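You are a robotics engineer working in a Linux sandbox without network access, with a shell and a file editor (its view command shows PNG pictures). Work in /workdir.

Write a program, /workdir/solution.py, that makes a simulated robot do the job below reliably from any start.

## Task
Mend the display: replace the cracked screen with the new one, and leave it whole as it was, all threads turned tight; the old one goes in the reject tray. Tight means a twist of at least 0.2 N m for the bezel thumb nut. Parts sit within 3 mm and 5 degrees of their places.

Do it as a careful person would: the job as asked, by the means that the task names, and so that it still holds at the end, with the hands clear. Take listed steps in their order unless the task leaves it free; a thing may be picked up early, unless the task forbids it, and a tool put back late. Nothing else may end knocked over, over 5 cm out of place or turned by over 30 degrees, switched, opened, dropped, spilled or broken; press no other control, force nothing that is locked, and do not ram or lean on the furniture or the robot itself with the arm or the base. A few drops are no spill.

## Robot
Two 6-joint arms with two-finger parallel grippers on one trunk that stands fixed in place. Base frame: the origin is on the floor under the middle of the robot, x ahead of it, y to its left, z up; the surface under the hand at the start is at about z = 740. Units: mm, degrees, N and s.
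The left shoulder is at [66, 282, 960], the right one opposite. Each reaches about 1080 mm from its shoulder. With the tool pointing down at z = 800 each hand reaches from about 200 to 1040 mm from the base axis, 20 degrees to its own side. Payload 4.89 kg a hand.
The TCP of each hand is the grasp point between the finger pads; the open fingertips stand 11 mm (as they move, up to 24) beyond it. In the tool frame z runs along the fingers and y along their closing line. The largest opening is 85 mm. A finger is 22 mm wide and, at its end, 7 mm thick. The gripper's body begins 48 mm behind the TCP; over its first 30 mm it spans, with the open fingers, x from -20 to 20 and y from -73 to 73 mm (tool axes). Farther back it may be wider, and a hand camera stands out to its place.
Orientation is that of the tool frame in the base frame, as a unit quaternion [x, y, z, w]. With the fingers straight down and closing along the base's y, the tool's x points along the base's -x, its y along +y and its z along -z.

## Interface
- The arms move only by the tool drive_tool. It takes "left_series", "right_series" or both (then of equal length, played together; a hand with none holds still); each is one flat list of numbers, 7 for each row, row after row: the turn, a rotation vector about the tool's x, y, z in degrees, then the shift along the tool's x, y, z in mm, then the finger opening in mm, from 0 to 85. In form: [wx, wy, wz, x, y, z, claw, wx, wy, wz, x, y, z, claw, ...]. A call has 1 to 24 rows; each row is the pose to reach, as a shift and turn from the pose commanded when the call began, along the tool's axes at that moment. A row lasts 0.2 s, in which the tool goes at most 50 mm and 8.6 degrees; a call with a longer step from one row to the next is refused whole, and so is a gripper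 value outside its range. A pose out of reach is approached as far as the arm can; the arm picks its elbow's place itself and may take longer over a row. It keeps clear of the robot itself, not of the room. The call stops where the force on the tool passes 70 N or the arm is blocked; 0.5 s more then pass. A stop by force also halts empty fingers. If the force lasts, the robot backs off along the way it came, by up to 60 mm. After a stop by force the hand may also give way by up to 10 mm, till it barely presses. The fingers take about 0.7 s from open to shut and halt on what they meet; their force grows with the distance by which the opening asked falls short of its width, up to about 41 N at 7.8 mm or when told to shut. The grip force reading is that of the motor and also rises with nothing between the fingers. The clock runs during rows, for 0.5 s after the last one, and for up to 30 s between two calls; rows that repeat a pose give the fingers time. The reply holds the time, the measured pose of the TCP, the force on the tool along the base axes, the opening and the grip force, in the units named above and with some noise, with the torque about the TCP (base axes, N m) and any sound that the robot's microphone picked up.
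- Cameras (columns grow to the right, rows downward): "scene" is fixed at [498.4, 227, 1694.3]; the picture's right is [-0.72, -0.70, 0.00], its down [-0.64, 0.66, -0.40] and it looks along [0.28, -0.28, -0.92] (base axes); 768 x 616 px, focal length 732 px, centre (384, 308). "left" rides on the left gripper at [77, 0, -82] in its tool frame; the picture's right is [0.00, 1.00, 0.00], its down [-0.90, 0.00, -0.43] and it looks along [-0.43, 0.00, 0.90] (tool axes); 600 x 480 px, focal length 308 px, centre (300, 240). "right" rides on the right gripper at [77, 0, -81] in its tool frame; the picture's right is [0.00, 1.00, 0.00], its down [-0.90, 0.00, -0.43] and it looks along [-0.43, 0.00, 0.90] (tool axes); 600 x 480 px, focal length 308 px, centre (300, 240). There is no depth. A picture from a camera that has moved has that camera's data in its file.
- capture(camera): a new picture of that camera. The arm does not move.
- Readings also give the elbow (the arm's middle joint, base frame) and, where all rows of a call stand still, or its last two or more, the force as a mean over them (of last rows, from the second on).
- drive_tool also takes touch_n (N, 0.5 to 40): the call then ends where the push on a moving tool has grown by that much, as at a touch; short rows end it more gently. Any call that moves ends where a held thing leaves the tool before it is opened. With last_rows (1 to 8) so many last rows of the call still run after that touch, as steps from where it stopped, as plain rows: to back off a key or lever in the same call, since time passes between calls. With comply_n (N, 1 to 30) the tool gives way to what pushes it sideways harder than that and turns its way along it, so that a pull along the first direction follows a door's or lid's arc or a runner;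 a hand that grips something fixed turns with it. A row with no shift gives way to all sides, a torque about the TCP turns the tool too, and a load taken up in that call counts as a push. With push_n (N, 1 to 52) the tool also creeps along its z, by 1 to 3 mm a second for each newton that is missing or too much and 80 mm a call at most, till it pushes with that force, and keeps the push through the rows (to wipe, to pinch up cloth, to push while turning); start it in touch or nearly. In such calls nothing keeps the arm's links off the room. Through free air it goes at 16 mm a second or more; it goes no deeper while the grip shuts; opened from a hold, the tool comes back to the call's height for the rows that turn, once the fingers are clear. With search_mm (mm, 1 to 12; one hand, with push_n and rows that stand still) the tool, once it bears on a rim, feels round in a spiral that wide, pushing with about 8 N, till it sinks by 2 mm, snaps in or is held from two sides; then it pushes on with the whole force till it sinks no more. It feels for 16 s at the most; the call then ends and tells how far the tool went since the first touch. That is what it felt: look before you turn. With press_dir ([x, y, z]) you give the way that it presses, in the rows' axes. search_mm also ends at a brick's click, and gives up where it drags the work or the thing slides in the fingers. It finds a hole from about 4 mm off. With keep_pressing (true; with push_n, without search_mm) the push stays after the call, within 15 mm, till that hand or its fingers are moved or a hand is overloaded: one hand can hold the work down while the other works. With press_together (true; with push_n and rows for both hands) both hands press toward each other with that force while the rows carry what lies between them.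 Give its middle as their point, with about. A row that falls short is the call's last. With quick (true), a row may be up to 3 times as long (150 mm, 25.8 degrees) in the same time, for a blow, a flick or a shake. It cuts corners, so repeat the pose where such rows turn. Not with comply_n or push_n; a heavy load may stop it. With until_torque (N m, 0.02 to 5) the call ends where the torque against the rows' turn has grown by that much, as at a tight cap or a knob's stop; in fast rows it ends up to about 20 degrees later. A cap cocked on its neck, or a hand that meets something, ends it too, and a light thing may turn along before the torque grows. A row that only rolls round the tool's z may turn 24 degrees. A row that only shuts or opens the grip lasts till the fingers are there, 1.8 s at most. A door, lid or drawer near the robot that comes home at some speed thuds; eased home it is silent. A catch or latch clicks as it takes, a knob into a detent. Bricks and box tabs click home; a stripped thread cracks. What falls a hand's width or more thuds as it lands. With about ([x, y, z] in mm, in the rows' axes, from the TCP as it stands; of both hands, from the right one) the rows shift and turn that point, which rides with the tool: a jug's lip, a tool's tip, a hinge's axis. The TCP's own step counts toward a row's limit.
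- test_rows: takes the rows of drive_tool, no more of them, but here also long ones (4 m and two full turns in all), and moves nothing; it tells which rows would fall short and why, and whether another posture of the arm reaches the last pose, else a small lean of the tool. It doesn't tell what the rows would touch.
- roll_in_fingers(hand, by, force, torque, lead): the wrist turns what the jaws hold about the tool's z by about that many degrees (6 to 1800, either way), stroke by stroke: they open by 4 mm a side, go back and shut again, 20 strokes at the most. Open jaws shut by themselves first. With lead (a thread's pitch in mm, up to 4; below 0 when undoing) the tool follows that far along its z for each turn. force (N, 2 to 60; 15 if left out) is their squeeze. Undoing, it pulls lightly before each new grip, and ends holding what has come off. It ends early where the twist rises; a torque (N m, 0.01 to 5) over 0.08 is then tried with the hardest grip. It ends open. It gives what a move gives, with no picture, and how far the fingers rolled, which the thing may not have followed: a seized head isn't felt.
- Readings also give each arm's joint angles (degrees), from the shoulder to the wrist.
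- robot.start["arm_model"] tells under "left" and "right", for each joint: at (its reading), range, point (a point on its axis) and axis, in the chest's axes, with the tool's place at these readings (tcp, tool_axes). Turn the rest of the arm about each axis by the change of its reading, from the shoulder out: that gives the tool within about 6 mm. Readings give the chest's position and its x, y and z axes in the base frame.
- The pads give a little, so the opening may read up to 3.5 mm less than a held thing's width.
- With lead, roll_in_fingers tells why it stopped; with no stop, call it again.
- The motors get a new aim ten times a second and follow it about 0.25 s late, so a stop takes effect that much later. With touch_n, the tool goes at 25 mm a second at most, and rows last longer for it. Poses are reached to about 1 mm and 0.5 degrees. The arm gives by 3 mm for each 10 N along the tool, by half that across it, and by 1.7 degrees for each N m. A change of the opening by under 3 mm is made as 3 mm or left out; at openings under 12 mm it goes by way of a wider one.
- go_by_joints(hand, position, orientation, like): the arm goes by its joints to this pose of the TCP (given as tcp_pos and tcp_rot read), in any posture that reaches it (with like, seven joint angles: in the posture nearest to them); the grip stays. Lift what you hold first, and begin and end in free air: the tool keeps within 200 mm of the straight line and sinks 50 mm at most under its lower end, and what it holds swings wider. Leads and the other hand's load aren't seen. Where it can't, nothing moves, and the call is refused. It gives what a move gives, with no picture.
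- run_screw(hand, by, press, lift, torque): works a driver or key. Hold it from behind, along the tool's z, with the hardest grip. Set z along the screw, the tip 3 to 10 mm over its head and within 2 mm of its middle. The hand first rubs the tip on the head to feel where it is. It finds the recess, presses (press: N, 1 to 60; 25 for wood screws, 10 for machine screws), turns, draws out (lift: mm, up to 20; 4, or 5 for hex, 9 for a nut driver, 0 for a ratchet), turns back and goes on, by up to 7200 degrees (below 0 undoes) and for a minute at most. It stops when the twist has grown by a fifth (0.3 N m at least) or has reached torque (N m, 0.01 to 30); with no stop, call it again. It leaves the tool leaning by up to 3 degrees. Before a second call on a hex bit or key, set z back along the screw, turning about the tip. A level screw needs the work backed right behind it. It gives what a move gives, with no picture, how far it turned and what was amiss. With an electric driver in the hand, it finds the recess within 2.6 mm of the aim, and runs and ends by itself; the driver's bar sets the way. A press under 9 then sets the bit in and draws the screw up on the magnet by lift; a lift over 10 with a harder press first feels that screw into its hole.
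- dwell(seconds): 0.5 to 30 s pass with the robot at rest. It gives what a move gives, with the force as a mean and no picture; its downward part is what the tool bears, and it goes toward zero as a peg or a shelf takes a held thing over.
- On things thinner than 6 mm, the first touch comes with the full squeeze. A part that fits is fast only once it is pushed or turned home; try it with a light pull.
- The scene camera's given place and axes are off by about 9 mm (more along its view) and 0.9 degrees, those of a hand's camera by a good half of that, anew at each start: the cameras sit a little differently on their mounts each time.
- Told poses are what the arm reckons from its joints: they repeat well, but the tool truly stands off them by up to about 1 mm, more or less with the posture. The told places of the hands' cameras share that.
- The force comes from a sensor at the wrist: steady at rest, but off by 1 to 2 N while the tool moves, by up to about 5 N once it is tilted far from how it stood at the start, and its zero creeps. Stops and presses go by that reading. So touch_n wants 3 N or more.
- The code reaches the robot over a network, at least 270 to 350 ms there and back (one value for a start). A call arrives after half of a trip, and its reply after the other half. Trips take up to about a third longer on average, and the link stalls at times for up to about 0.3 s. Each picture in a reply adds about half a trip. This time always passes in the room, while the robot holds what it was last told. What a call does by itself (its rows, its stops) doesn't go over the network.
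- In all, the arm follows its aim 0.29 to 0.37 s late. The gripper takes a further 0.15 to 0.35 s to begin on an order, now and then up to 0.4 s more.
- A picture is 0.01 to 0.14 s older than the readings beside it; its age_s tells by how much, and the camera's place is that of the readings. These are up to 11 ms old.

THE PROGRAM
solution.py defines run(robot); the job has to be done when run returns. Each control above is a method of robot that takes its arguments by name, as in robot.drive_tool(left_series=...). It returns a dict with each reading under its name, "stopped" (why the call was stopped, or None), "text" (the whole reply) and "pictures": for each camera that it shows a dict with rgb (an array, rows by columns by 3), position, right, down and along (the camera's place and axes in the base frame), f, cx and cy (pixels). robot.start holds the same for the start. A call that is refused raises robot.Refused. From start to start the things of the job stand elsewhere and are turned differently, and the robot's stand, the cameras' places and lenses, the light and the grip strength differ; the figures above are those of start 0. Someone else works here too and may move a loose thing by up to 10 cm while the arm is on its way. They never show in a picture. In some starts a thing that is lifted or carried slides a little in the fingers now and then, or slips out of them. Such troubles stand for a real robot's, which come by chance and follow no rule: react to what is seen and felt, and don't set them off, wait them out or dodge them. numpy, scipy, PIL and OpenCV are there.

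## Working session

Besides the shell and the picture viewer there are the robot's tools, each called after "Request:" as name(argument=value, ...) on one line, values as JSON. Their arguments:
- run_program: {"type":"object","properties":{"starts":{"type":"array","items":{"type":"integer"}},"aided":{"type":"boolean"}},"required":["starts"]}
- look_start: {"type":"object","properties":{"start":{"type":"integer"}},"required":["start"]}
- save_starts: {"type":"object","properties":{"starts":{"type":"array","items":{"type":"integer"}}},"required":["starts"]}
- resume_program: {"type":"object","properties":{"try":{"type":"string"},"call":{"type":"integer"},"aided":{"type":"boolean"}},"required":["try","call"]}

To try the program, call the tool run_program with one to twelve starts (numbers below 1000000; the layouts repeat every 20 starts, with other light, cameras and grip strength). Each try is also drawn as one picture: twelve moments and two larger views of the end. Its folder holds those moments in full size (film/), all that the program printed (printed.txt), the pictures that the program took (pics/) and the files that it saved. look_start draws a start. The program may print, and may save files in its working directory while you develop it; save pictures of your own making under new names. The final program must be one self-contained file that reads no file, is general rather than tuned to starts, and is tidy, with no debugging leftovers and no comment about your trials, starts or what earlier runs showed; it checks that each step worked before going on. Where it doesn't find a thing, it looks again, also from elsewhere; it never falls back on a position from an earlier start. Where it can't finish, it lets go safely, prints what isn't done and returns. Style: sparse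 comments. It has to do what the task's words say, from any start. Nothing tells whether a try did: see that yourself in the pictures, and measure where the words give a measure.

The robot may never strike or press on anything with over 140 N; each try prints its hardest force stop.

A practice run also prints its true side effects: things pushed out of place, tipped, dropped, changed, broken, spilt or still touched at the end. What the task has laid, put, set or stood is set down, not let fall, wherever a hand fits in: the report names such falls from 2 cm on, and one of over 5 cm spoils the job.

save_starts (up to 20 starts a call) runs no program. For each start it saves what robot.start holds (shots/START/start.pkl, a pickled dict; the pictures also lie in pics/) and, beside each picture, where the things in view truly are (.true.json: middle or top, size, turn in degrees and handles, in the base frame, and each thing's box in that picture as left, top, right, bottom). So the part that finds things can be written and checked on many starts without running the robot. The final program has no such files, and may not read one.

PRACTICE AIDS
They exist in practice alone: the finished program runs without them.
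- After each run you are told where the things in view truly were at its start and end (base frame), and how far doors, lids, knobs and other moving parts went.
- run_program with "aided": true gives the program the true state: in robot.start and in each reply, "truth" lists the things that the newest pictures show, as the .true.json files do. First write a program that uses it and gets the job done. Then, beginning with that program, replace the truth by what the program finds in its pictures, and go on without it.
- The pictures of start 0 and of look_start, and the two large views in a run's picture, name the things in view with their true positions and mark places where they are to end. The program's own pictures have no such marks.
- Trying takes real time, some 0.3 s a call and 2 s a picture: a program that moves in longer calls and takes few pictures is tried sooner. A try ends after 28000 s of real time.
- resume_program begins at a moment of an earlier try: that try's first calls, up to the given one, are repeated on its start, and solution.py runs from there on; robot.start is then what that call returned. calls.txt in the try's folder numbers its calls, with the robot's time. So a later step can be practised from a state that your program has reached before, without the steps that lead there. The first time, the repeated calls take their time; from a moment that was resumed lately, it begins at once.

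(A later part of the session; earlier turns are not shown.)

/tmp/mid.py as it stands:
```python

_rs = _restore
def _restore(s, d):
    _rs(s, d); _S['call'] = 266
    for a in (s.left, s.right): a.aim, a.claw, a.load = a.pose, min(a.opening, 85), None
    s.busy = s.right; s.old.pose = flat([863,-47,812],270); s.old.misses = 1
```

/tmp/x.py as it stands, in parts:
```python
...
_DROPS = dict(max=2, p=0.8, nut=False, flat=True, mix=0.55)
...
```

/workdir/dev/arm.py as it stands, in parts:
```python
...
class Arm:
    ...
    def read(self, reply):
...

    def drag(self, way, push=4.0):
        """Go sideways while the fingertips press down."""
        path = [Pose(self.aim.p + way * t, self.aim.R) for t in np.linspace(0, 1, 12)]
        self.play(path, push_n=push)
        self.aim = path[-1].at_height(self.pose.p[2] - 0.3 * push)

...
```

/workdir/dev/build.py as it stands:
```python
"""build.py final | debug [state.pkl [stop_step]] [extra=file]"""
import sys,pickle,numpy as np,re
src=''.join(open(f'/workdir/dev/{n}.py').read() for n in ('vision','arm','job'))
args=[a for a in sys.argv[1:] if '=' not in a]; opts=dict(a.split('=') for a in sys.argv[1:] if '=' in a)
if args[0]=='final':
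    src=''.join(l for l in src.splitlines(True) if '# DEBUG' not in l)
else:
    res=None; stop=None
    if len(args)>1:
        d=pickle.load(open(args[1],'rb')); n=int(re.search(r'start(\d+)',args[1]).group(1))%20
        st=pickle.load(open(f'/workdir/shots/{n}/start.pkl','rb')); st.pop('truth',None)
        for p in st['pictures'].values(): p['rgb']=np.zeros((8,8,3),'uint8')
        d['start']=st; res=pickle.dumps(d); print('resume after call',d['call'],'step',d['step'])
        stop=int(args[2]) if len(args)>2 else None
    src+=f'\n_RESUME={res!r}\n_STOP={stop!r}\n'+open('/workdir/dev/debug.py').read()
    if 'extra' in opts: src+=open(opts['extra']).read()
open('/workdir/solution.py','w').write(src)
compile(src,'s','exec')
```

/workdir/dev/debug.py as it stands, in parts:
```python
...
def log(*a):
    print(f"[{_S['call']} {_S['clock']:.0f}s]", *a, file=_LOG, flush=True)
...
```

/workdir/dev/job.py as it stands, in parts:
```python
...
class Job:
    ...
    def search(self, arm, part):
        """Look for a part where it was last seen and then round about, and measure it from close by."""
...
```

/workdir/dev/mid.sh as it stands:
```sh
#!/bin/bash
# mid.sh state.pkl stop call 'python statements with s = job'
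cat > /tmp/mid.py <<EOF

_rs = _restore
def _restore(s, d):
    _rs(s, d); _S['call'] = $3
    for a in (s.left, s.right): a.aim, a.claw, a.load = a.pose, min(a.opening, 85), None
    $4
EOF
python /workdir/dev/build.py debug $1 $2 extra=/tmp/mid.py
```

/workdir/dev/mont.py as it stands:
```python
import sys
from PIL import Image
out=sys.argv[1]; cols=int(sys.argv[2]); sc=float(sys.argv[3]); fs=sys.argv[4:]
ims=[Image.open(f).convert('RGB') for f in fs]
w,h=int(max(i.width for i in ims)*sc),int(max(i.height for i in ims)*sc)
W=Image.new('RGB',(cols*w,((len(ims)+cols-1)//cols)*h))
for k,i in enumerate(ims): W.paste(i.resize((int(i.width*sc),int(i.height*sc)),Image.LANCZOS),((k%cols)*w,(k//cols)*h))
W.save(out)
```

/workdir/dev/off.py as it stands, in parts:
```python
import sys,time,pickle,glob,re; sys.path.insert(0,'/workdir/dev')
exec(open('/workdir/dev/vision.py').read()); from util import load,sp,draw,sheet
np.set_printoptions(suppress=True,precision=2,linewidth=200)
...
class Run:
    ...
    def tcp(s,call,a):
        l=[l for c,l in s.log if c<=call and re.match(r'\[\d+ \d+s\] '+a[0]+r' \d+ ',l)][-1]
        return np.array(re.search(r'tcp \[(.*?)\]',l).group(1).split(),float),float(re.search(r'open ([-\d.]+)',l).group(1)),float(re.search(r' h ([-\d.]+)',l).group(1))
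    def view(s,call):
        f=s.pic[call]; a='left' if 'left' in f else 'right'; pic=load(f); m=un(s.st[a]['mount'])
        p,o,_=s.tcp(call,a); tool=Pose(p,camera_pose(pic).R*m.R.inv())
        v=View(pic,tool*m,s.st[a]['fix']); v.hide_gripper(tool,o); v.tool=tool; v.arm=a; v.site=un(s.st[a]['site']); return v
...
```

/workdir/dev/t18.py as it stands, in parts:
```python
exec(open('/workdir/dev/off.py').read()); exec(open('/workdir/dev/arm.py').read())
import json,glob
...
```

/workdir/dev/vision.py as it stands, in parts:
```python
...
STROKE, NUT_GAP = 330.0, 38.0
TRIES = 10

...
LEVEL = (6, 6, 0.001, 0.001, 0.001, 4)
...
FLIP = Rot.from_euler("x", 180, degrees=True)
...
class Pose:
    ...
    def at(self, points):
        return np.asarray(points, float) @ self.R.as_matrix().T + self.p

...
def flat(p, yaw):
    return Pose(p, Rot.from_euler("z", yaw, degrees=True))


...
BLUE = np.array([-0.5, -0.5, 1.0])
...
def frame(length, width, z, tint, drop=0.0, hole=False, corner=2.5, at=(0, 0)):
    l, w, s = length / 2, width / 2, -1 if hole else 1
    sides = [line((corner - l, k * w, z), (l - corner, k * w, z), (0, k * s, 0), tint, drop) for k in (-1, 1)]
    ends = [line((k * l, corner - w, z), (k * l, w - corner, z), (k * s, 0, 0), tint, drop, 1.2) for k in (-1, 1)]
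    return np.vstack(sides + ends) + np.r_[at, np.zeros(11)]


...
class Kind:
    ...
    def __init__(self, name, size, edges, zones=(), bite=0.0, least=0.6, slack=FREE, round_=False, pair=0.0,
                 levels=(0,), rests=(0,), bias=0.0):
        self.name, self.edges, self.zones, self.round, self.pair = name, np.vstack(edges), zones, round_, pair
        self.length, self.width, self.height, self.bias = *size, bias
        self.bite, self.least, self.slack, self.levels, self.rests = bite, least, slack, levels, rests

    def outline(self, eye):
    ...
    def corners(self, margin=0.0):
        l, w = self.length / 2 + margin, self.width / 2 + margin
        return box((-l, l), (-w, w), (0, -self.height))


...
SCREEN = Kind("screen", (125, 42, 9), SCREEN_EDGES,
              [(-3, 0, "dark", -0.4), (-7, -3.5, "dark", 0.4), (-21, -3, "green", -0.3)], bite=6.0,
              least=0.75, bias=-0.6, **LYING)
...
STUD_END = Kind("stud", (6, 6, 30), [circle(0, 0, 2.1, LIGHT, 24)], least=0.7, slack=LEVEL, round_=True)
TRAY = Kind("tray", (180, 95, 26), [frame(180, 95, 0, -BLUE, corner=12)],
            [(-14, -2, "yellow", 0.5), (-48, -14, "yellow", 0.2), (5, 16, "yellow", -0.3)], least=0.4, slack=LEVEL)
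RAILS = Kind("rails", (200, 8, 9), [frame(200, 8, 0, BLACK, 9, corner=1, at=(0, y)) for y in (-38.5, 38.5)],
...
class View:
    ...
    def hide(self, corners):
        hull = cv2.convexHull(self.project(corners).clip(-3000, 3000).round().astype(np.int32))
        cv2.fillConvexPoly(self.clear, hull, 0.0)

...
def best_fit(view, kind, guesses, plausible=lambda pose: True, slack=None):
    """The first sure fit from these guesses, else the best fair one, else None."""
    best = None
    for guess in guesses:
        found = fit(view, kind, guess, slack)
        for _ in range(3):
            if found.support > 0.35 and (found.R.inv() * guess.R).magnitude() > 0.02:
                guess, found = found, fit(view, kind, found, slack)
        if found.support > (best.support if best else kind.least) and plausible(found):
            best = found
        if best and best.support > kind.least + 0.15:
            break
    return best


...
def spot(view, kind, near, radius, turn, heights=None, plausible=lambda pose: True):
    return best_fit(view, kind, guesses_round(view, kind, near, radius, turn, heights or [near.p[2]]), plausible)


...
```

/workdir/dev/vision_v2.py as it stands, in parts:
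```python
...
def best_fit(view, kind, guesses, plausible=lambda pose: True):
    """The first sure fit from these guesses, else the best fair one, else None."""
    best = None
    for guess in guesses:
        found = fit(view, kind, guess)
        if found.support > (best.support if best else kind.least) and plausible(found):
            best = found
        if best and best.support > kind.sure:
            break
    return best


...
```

```bash
cd /workdir; grep -E "spot|RETRY|push_n|lowered|grip" runs/020_start14/log.txt | sed 's/  */ /g' | cut -c1-170;  dev/mid.sh runs/015_start7/state_05.pkl 6 202 "s.busy = s.left; s.window.pose = on_board(s.left,0,82,61); s.window.misses = 1"
```

```text
[269 579s] spot tray #2 [942.7 -236.7 775.3] yaw 89.87 tilt 0.00 sup 1.00 TRUE [943.0, -235.0, 763.0] yaw -90.0 tilt 0 z [750.0, 776.0] 
[271 582s] spot screen #10 [922.7 -33.8 758.5] yaw 273.88 tilt 1.39 sup 0.94 TRUE [923.0, -33.0, 754.0] yaw -86.0 tilt 0 z [750.0, 759.0] 
[274 595s] RETRY the fingers met something beside the cracked screen
[277 599s] spot tray #1 [942.8 -236.6 775.3] yaw 89.86 tilt 0.00 sup 1.00 TRUE [943.0, -235.0, 763.0] yaw -90.0 tilt 0 z [750.0, 776.0] 
[279 602s] spot screen #1 [923.1 -33.7 758.8] yaw 274.09 tilt 1.41 sup 0.98 TRUE [923.0, -33.0, 754.0] yaw -86.0 tilt 0 z [750.0, 759.0] 
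[282 613s] r 12 {'push_n': 4.0} claw 20 tcp [945.7 -33.7 786.4] err [0.67 0.23 0. ] h 274.0 tilt 15.9 F [-1.8 0.1 3.1] M [-0.09 0. -0.01] open 20.0 
[286 618s] spot screen #2 [948.4 -31.3 758.5] yaw 273.93 tilt 0.93 sup 0.97 TRUE [948.0, -30.0, 754.0] yaw -86.0 tilt 0 z [750.0, 759.0] 
[289 630s] r 12 {'push_n': 4.0} claw 20 tcp [941.3 -61.6 786.2] err [ 1.72 1.39 -1.2 ] h 273.3 tilt 24.2 F [-0.8 1.3 4. ] M [0.01 0.02 0.01] open 20.0 
[290 632s] RETRY the cracked screen was out of reach
[293 636s] spot tray #1 [942.6 -236.7 775.3] yaw 89.82 tilt 0.00 sup 0.92 TRUE [943.0, -235.0, 763.0] yaw -90.0 tilt 0 z [750.0, 776.0] 
[295 639s] spot screen #2 [951.7 -58.6 758.6] yaw 273.34 tilt 1.16 sup 0.97 TRUE [952.0, -58.0, 754.0] yaw -86.0 tilt 0 z [750.0, 759.0] 
[298 650s] r 12 {'push_n': 4.0} claw 20 tcp [945.6 -87.8 786.1] err [ 1.34 1.75 -0.9 ] h 273.2 tilt 20.2 F [-0.3 1.6 3.9] M [0.05 0.02 0.03] open 20.0 
[299 652s] RETRY the cracked screen was out of reach
[302 656s] spot tray #1 [942.7 -239.5 775.3] yaw 89.99 tilt 0.00 sup 1.00 TRUE [943.0, -238.0, 763.0] yaw -90.0 tilt 0 z [750.0, 776.0] 
[304 659s] spot screen #2 [954.2 -85.1 758.6] yaw 273.07 tilt 1.19 sup 0.97 TRUE [954.0, -84.0, 754.0] yaw -87.0 tilt 0 z [750.0, 759.0] 
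[307 670s] r 12 {'push_n': 4.0} claw 20 tcp [ 948.3 -113.8 786.4] err [ 1.68 2.1 -0.7 ] h 272.9 tilt 20.0 F [-0.7 2.3 5.5] M [0.01 0.11 0. ] open 20.5 
[308 672s] RETRY the cracked screen was out of reach
[311 676s] spot tray #2 [943.2 -265.3 775.3] yaw 90.37 tilt 0.00 sup 0.83 TRUE [944.0, -264.0, 763.0] yaw -89.0 tilt 0 z [750.0, 776.0] 
[313 679s] spot screen #2 [956.2 -110.7 758.3] yaw 272.67 tilt 1.28 sup 0.98 TRUE [956.0, -110.0, 754.0] yaw -87.0 tilt 0 z [750.0, 759.0] 
[322 698s] spot screen held [956.9 -108.8 793.0] yaw 273.18 tilt 0.43 sup 0.92 TRUE [957.0, -110.0, 789.0] yaw -87.0 tilt 0 z [785.0, 794.0]
[322 698s] grip [-34.4 0.46 34.52] [-0.15 22.86 -0.71]
[324 706s] spot screen held [943.2 -265.2 792.0] yaw 270.54 tilt 0.00 sup 0.95 TRUE [943.0, -266.0, 788.0] yaw -89.0 tilt 1 z [783.0, 793.0]
[324 706s] grip [-34.44 0.49 34.54] [ 0.01 22.8 -0.75]
[325 706s] spot tray #2 [943.8 -277.9 775.3] yaw 90.23 tilt 0.00 sup 0.73 TRUE [944.0, -264.0, 763.0] yaw -89.0 tilt 0 z [750.0, 776.0] 
[326 706s] spot screen held [943.2 -265.1 792.0] yaw 270.55 tilt 0.00 sup 0.95 TRUE [943.0, -266.0, 788.0] yaw -89.0 tilt 1 z [784.0, 793.0]
[326 706s] grip [-34.51 0.5 34.57] [ 0.01 22.79 -0.75]
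[328 709s] spot screen held [943.9 -277.6 792.3] yaw 270.10 tilt 0.00 sup 0.95 TRUE [944.0, -278.0, 789.0] yaw -90.0 tilt 1 z [784.0, 793.0]
[328 709s] grip [-34.53 0.53 34.57] [ 0.02 22.76 -0.77]
[330 714s] lowered: above by 0.19
[335 722s] spot tray #1 [943.6 -284.1 775.3] yaw 90.22 tilt 0.00 sup 0.62 TRUE [944.0, -264.0, 763.0] yaw -89.0 tilt 0 z [750.0, 776.0] 
[337 724s] spot screen #1 [943.8 -278.4 760.9] yaw 270.21 tilt 0.29 sup 0.99 TRUE [945.0, -278.0, 758.0] yaw -90.0 tilt 0 z [754.0, 763.0] 
resume after call 186 step 5
```

Request:
resume_program(try="runs/015_start7", call=202, aided=true)

```text
start 7: the program ran to its end; ended at 618 s after 83 calls; force stops 0; side effects: none; picture: runs/021_start7/film.png
truly, at the start (base frame, mm): new screen middle [703.0, -185.0, 763.0], turned -90.0 degrees; display window middle [763.0, 75.0, 779.0], turned -90.0 degrees; display bezel middle [763.0, 75.0, 777.0], turned -90.0 degrees; bezel thumb nut middle [763.0, 159.0, 796.0], turned -90.0 degrees; bezel thumb nut middle [763.0, -9.0, 796.0], turned -90.0 degrees; cracked screen middle [763.0, 75.0, 772.0], turned -90.0 degrees; reject tray top [843.0, -185.0, 754.0], turned -90.0 degrees; display housing middle [763.0, 75.0, 774.0], turned -90.0 degrees; display work board middle [803.0, 75.0, 766.0], turned -90.0 degrees
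truly, at the end (base frame, mm): new screen middle [703.0, -185.0, 763.0], turned -90.0 degrees; display window middle [765.0, 326.0, 761.0], turned -90.0 degrees; display bezel middle [849.0, 326.0, 767.0], turned -90.0 degrees; bezel thumb nut middle [683.0, -9.0, 760.0], turned -37.0 degrees; cracked screen middle [762.0, 74.0, 772.0], turned -90.0 degrees; reject tray top [843.0, -185.0, 754.0], turned -90.0 degrees; reject tray middle [843.0, -185.0, 763.0], turned -90.0 degrees; display housing middle [763.0, 74.0, 774.0], turned -90.0 degrees; display work board middle [803.0, 75.0, 766.0], turned -90.0 degrees
Setback: the fingers met something beside the window.
Setback: the fingers missed the window.
Setback: the fingers met something beside the window.
Setback: the fingers met something beside the window.
The display is mended.
sim 618.3 real 940 calls 285
```

```bash
cd /workdir; grep -E "spot|RETRY|push_n|lowered|grip|DRAG" runs/021_start7/log.txt | sed 's/  */ /g' | cut -c1-170; python - <<'E'
import re,glob,numpy as np,ast
r=[]
for f in glob.glob('/workdir/runs/01[0-5]_*/log.txt'):
    for l in open(f):
        m=re.search(r'spot tray #(\d+) \[(.*?)\] yaw ([\d.]+).*sup ([\d.]+) +TRUE (\[.*?\])',l)
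        if m: p=np.array(m.group(2).split(),float); t=np.array(ast.literal_eval(m.group(5))); r.append((float(m.group(4)),*(p-t)[:2],int(m.group(1))))
r=np.array(sorted(r)); np.set_printoptions(suppress=True,precision=2); print(len(r)); print(r[:22]); print(abs(r[:,1:3]).max(0))
E
```

```text
[205 445s] spot rails #1 [813.0 326.0 758.8] yaw 0.13 tilt 0.00 sup 0.53 
[207 449s] spot window #89 [798.3 137.8 773.0] yaw 94.75 tilt 51.72 sup 0.76 TRUE [798.0, 137.0, 768.0] yaw -85.0 tilt 53 z [750.0, 786.0] 
[207 449s] DRAG window [798.3 137.8 773.0] yaw 94.75 tilt 51.72 sup 0.76
[210 464s] l 12 {'push_n': 4.0} claw 20 tcp [826.2 140.9 794. ] err [0. 0. 0.] h 94.6 tilt 0.1 F [0. 0.1 0.1] M [-0.01 -0.01 -0.01] open 20.1 it fell short
[214 470s] spot window #1 [807.7 137.7 764.2] yaw 91.89 tilt 25.74 sup 0.96 TRUE [807.0, 138.0, 761.0] yaw -88.0 tilt 26 z [750.0, 773.0] 
[217 478s] RETRY the fingers met something beside the window
[220 482s] spot window #1 [807.3 137.5 764.3] yaw 91.58 tilt 25.90 sup 0.96 TRUE [807.0, 138.0, 761.0] yaw -88.0 tilt 26 z [750.0, 773.0] 
[220 482s] DRAG window [807.3 137.5 764.3] yaw 91.58 tilt 25.90 sup 0.96
[223 491s] l 12 {'push_n': 4.0} claw 20 tcp [836. 138.6 782.9] err [0. 0. 0.] h 91.8 tilt 0.1 F [ 0. -0.1 0.1] M [0. 0. 0.01] open 20.1 it fell short
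[227 496s] spot window #1 [806.8 137.2 764.3] yaw 90.96 tilt 25.76 sup 0.96 TRUE [807.0, 137.0, 761.0] yaw -89.0 tilt 26 z [750.0, 773.0] 
[236 514s] RETRY the fingers missed the window
[241 522s] spot window #2 [815.4 136.6 758.4] yaw 89.79 tilt 10.55 sup 1.00 TRUE [815.0, 137.0, 756.0] yaw -90.0 tilt 10 z [750.0, 762.0] 
[244 529s] RETRY the fingers met something beside the window
[247 532s] spot window #1 [815.4 136.9 758.8] yaw 89.72 tilt 10.70 sup 1.00 TRUE [815.0, 137.0, 756.0] yaw -90.0 tilt 10 z [750.0, 762.0] 
[247 532s] DRAG window [815.4 136.9 758.8] yaw 89.72 tilt 10.70 sup 1.00
[250 543s] l 12 {'push_n': 4.0} claw 20 tcp [843.4 136.6 777.8] err [0. 0. 0.] h 89.8 tilt 0.3 F [-2.1 0.3 4.2] M [-0.11 0.07 -0.02] open 20.4 it fell short
[254 548s] spot window #2 [826.4 136.7 754.7] yaw 89.03 tilt 0.26 sup 1.00 TRUE [826.0, 137.0, 752.0] yaw -91.0 tilt 0 z [750.0, 755.0] 
[257 556s] RETRY the fingers met something beside the window
[260 559s] spot window #1 [826.5 136.4 754.3] yaw 89.03 tilt 0.15 sup 1.00 TRUE [826.0, 137.0, 752.0] yaw -91.0 tilt 0 z [750.0, 755.0] 
[260 559s] DRAG window [826.5 136.5 754.8] yaw 89.03 tilt 0.00 sup 1.00
[263 571s] l 12 {'push_n': 4.0} claw 20 tcp [854.4 135.9 777.9] err [-0.06 -0.15 -0.2 ] h 89.1 tilt 0.2 F [-1.3 -0.3 2.5] M [-0.04 0.04 0. ] open 19.7 
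[267 576s] spot window #2 [835.6 136.5 754.5] yaw 89.11 tilt 0.09 sup 1.00 TRUE [836.0, 137.0, 752.0] yaw -91.0 tilt 0 z [750.0, 755.0] 
[276 594s] spot window held [835.5 136.4 788.4] yaw 89.08 tilt 0.00 sup 0.98 TRUE [836.0, 137.0, 786.0] yaw -91.0 tilt 0 z [784.0, 789.0]
[276 594s] grip [41.58 -0.26 18.21] [ 0.3 0.13 -0.21]
[279 604s] spot window held [765.1 325.7 788.8] yaw 89.97 tilt 0.00 sup 0.94 TRUE [765.0, 326.0, 787.0] yaw -90.0 tilt 0 z [784.0, 789.0]
[279 604s] grip [41.6 -0.26 18.21] [ 0.36 0.23 -0.13]
[281 609s] lowered: above by -0.17
119
[[  0.49  -0.3   -0.4    4.  ]
 [  0.5   -0.6    0.8    5.  ]
 [  0.5   -0.3   -1.2    5.  ]
 [  0.51  -0.2    2.2    5.  ]
 [  0.52  -0.6    0.1    5.  ]
 [  0.55  -0.3  -16.9    5.  ]
 [  0.59  -0.2   -0.4    5.  ]
 [  0.63  -0.4   -0.4    1.  ]
 [  0.64  -0.3   -0.1    5.  ]
 [  0.65  -0.6   -0.2    5.  ]
 [  0.66   0.    -0.7    1.  ]
 [  0.69  -0.1   -1.4    1.  ]
 [  0.69  -0.1   -0.1    1.  ]
 [  0.72   0.1    0.4    1.  ]
 [  0.74  -0.1   -0.9    1.  ]
 [  0.75   0.1   -0.6    1.  ]
 [  0.76  -0.1    0.     1.  ]
 [  0.77   0.1   -0.4    1.  ]
 [  0.79  -0.3   -1.     1.  ]
 [  0.81   0.2   -0.3    1.  ]
 [  0.82   0.1    0.1    1.  ]
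 [  0.87  -0.2   -0.3    2.  ]]
[ 0.7 16.9]
```

View /workdir/runs/021_start7/film.png

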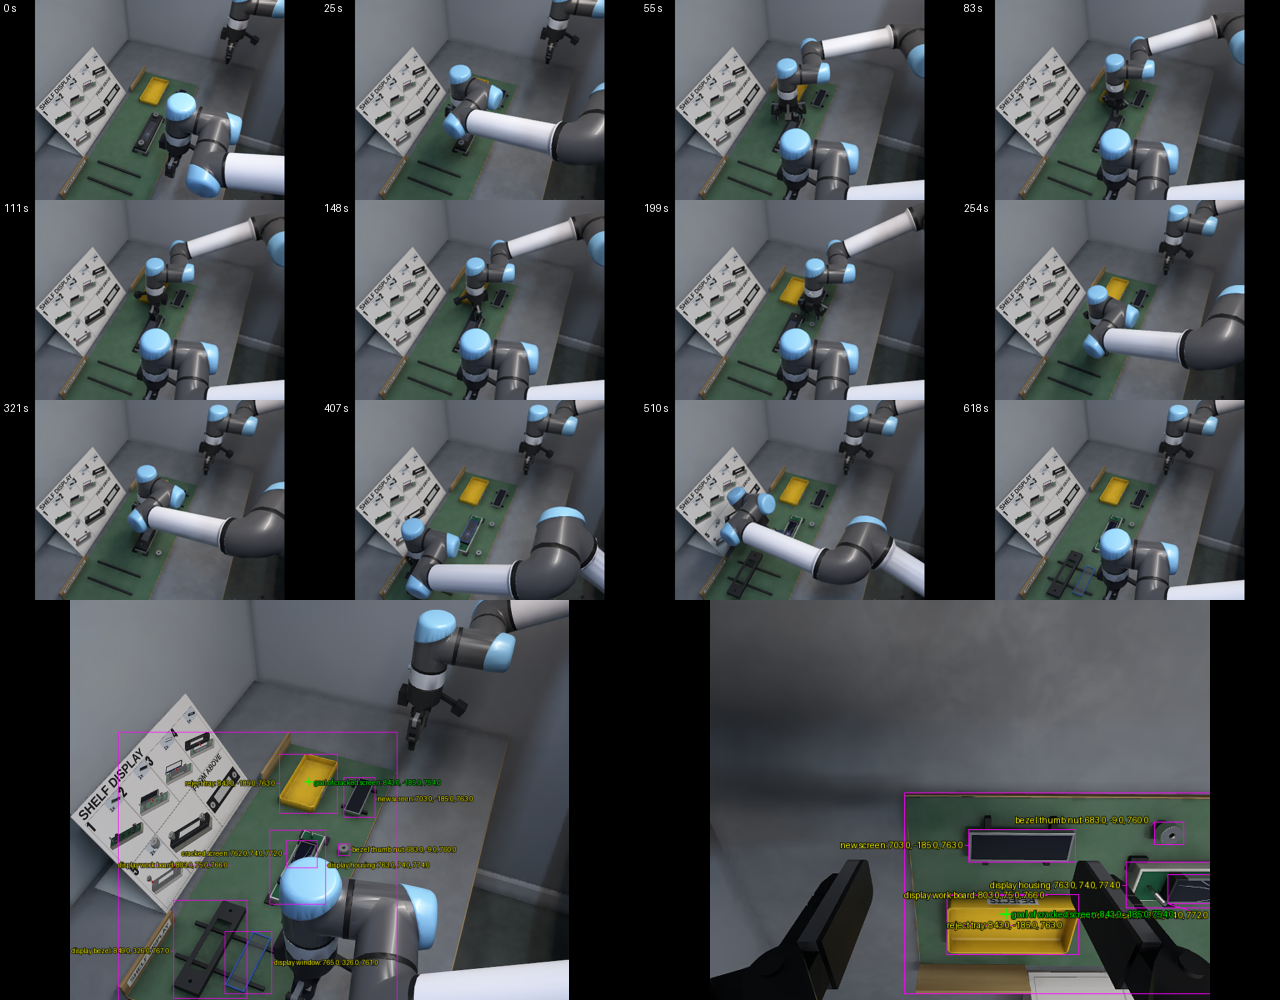

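```bash
cd /workdir; grep -H "spot tray #[45]" runs/01[0-5]_*/log.txt | cut -c1-130; f=""; for x in $(grep -H "spot tray #5" runs/01[45]_*/log.txt | sed -E 's/(.*)\/log.txt:\[([0-9]+).*/\1:\2/' | head -3) runs/020_start14:325 runs/020_start14:335; do d=${x%:*}; c=$(printf %04d ${x#*:}); f="$f $(ls $d/fit_${c}_* | head -1)"; done; python dev/mont.py /tmp/m.png 3 0.8 $f
```

```text
runs/010_start1/log.txt:[174 432s]   spot tray #5 None  TRUE [852.0, -270.0, 763.0] yaw 97.0 tilt 0 z [750.0, 776.0] near [883.0 -
runs/010_start2/log.txt:[174 407s]   spot tray #5 [742.7 -201.9 775.1] yaw 89.81 tilt 0.00 sup 0.55  TRUE [743.0, -185.0, 763.0] y
runs/012_start10/log.txt:[199 483s]   spot tray #5 [792.4 -234.9 775.9] yaw 89.93 tilt 0.00 sup 0.52  TRUE [793.0, -235.0, 763.0] 
runs/012_start11/log.txt:[215 474s]   spot tray #5 [842.4 -184.2 775.8] yaw 89.97 tilt 0.00 sup 0.50  TRUE [843.0, -185.0, 763.0] 
runs/012_start13/log.txt:[201 468s]   spot tray #5 [842.4 -185.2 775.5] yaw 89.74 tilt 0.00 sup 0.65  TRUE [843.0, -185.0, 763.0] 
runs/012_start14/log.txt:[201 480s]   spot tray #5 [942.7 -236.2 775.3] yaw 89.41 tilt 0.00 sup 0.50  TRUE [943.0, -235.0, 763.0] 
runs/012_start16/log.txt:[214 492s]   spot tray #5 [842.8 -232.8 775.5] yaw 89.85 tilt 0.00 sup 0.51  TRUE [843.0, -235.0, 763.0] 
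runs/012_start5/log.txt:[200 475s]   spot tray #5 [842.7 -185.1 775.3] yaw 89.82 tilt 0.00 sup 0.64  TRUE [843.0, -185.0, 763.0] y
runs/012_start6/log.txt:[202 470s]   spot tray #5 [842.8 -185.4 775.8] yaw 89.79 tilt 0.00 sup 0.59  TRUE [843.0, -185.0, 763.0] y
runs/015_start6/log.txt:[255 579s]   spot tray #4 [842.7 -185.4 775.9] yaw 89.79 tilt 0.00 sup 0.49  TRUE [843.0, -185.0, 763.0] y
```

View /tmp/m.png

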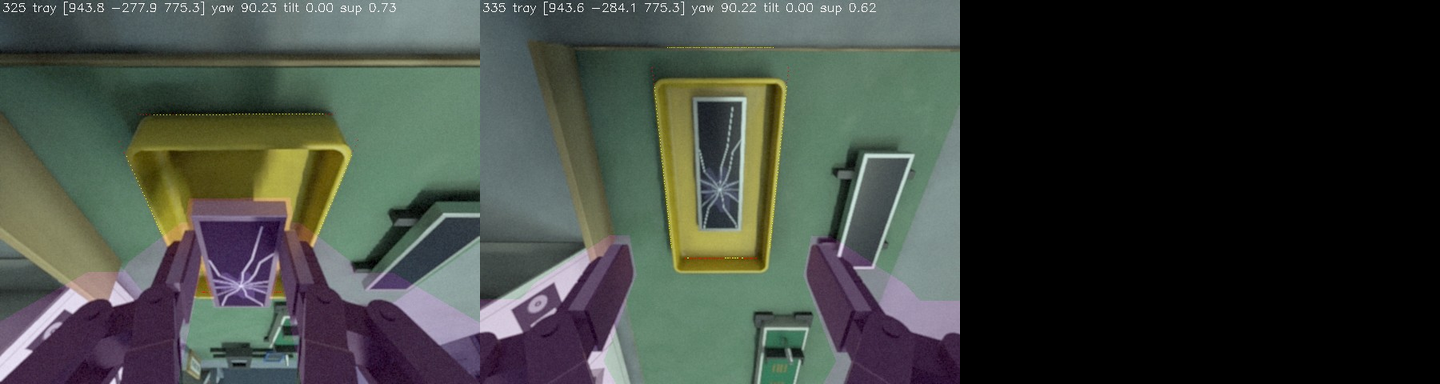

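```bash
cd /workdir; python - <<'E'
s=open('dev/vision.py').read()
s=s.replace('''                 levels=(0,), rests=(0,), bias=0.0):''','''                 levels=(0,), rests=(0,), bias=0.0, margin=0.15):''')
s=s.replace('''        self.bite, self.least, self.slack, self.levels, self.rests = bite, least, slack, levels, rests
''','''        self.bite, self.slack, self.levels, self.rests = bite, slack, levels, rests
        self.least, self.sure = least, least + margin
''')
s=s.replace("if best and best.support > kind.least + 0.15:","if best and best.support > kind.sure:")
s=s.replace('''[frame(180, 95, 0, -BLUE, corner=12)],
            [(-14, -2, "yellow", 0.5), (-48, -14, "yellow", 0.2), (5, 16, "yellow", -0.3)], least=0.4, slack=LEVEL)''','''[frame(180, 95, 0, -BLUE, 22, corner=12)],
            [(-14, -2, "yellow", 0.5), (-48, -14, "yellow", 0.2), (5, 16, "yellow", -0.3)],
            least=0.4, margin=0.45, slack=LEVEL)''')
open('dev/vision.py','w').write(s)
s=open('dev/arm.py').read()
s=s.replace("def drag(self, way, push=4.0):","def drag(self, way, push=6.0):").replace("np.linspace(0, 1, 12)","np.linspace(0, 1, 24)")
open('dev/arm.py','w').write(s)
E
sed -i 's/^TRIES = 10/TRIES = 14/' dev/vision.py
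cat > dev/t43.py <<'E'
exec(open('/workdir/dev/off.py').read())
import ast
res={0:[],22:[],26:[]}
for d in sorted(glob.glob('/workdir/runs/01[245]_*')):
    R=Run(d)
    for c,l in R.log:
        m=re.search(r'spot tray #.*TRUE (\[.*?\]) yaw ([-\d.]+)',l)
        if not m or c not in R.pic: continue
        t=np.array(ast.literal_eval(m.group(1))); v=R.view(c); o=R.tcp(c,'right')[1]
        if o<60: v.hide((v.tool*Pose([0,0,15.5],FLIP)).at(SCREEN.corners(2)))
        near=flat([t[0],t[1],v.site.p[2]+26],float(m.group(2)))
        for drop in res:
            TRAY.edges[:,9]=drop
            f=spot(v,TRAY,near,40,24); res[drop].append((o<60,f.support,*(f.p-t)[:2]) if f else (o<60,0,99,99))
for k,r in res.items():
    r=np.array(r,float)
    for h in (0,1):
        q=r[r[:,0]==h]; print(k,h,len(q),np.percentile(q[:,1],[0,10,50]),np.sort(abs(q[:,2:]).max(1))[-4:])
E
python dev/t43.py
```

```text
0 0 72 [0.63 0.98 1.  ] [1.65 1.69 1.72 1.8 ]
0 1 17 [0.48 0.49 0.65] [0.83 0.97 3.42 3.73]
22 0 72 [0.63 0.98 1.  ] [1.65 1.69 1.72 1.8 ]
22 1 17 [0.49 0.49 0.65] [0.83 0.97 1.17 1.21]
26 0 72 [0.63 0.98 1.  ] [1.65 1.69 1.72 1.8 ]
26 1 17 [0.49 0.5  0.67] [0.74 0.79 0.83 0.97]
```

```bash
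cd /workdir; sed -i 's/-BLUE, 22, corner=12/-BLUE, TRAY_RIM, corner=12/' dev/vision.py; cat > /tmp/mix.py <<'E'
_DROPS.update(max=1, p=0.85, mix=0.5)
E
cat dev/x_drop.py /tmp/mix.py > /tmp/x.py; python dev/build.py debug extra=/tmp/x.py; for n in vision arm job; do cp dev/$n.py dev/${n}_v6.py; done
```

```text
(no output)
```

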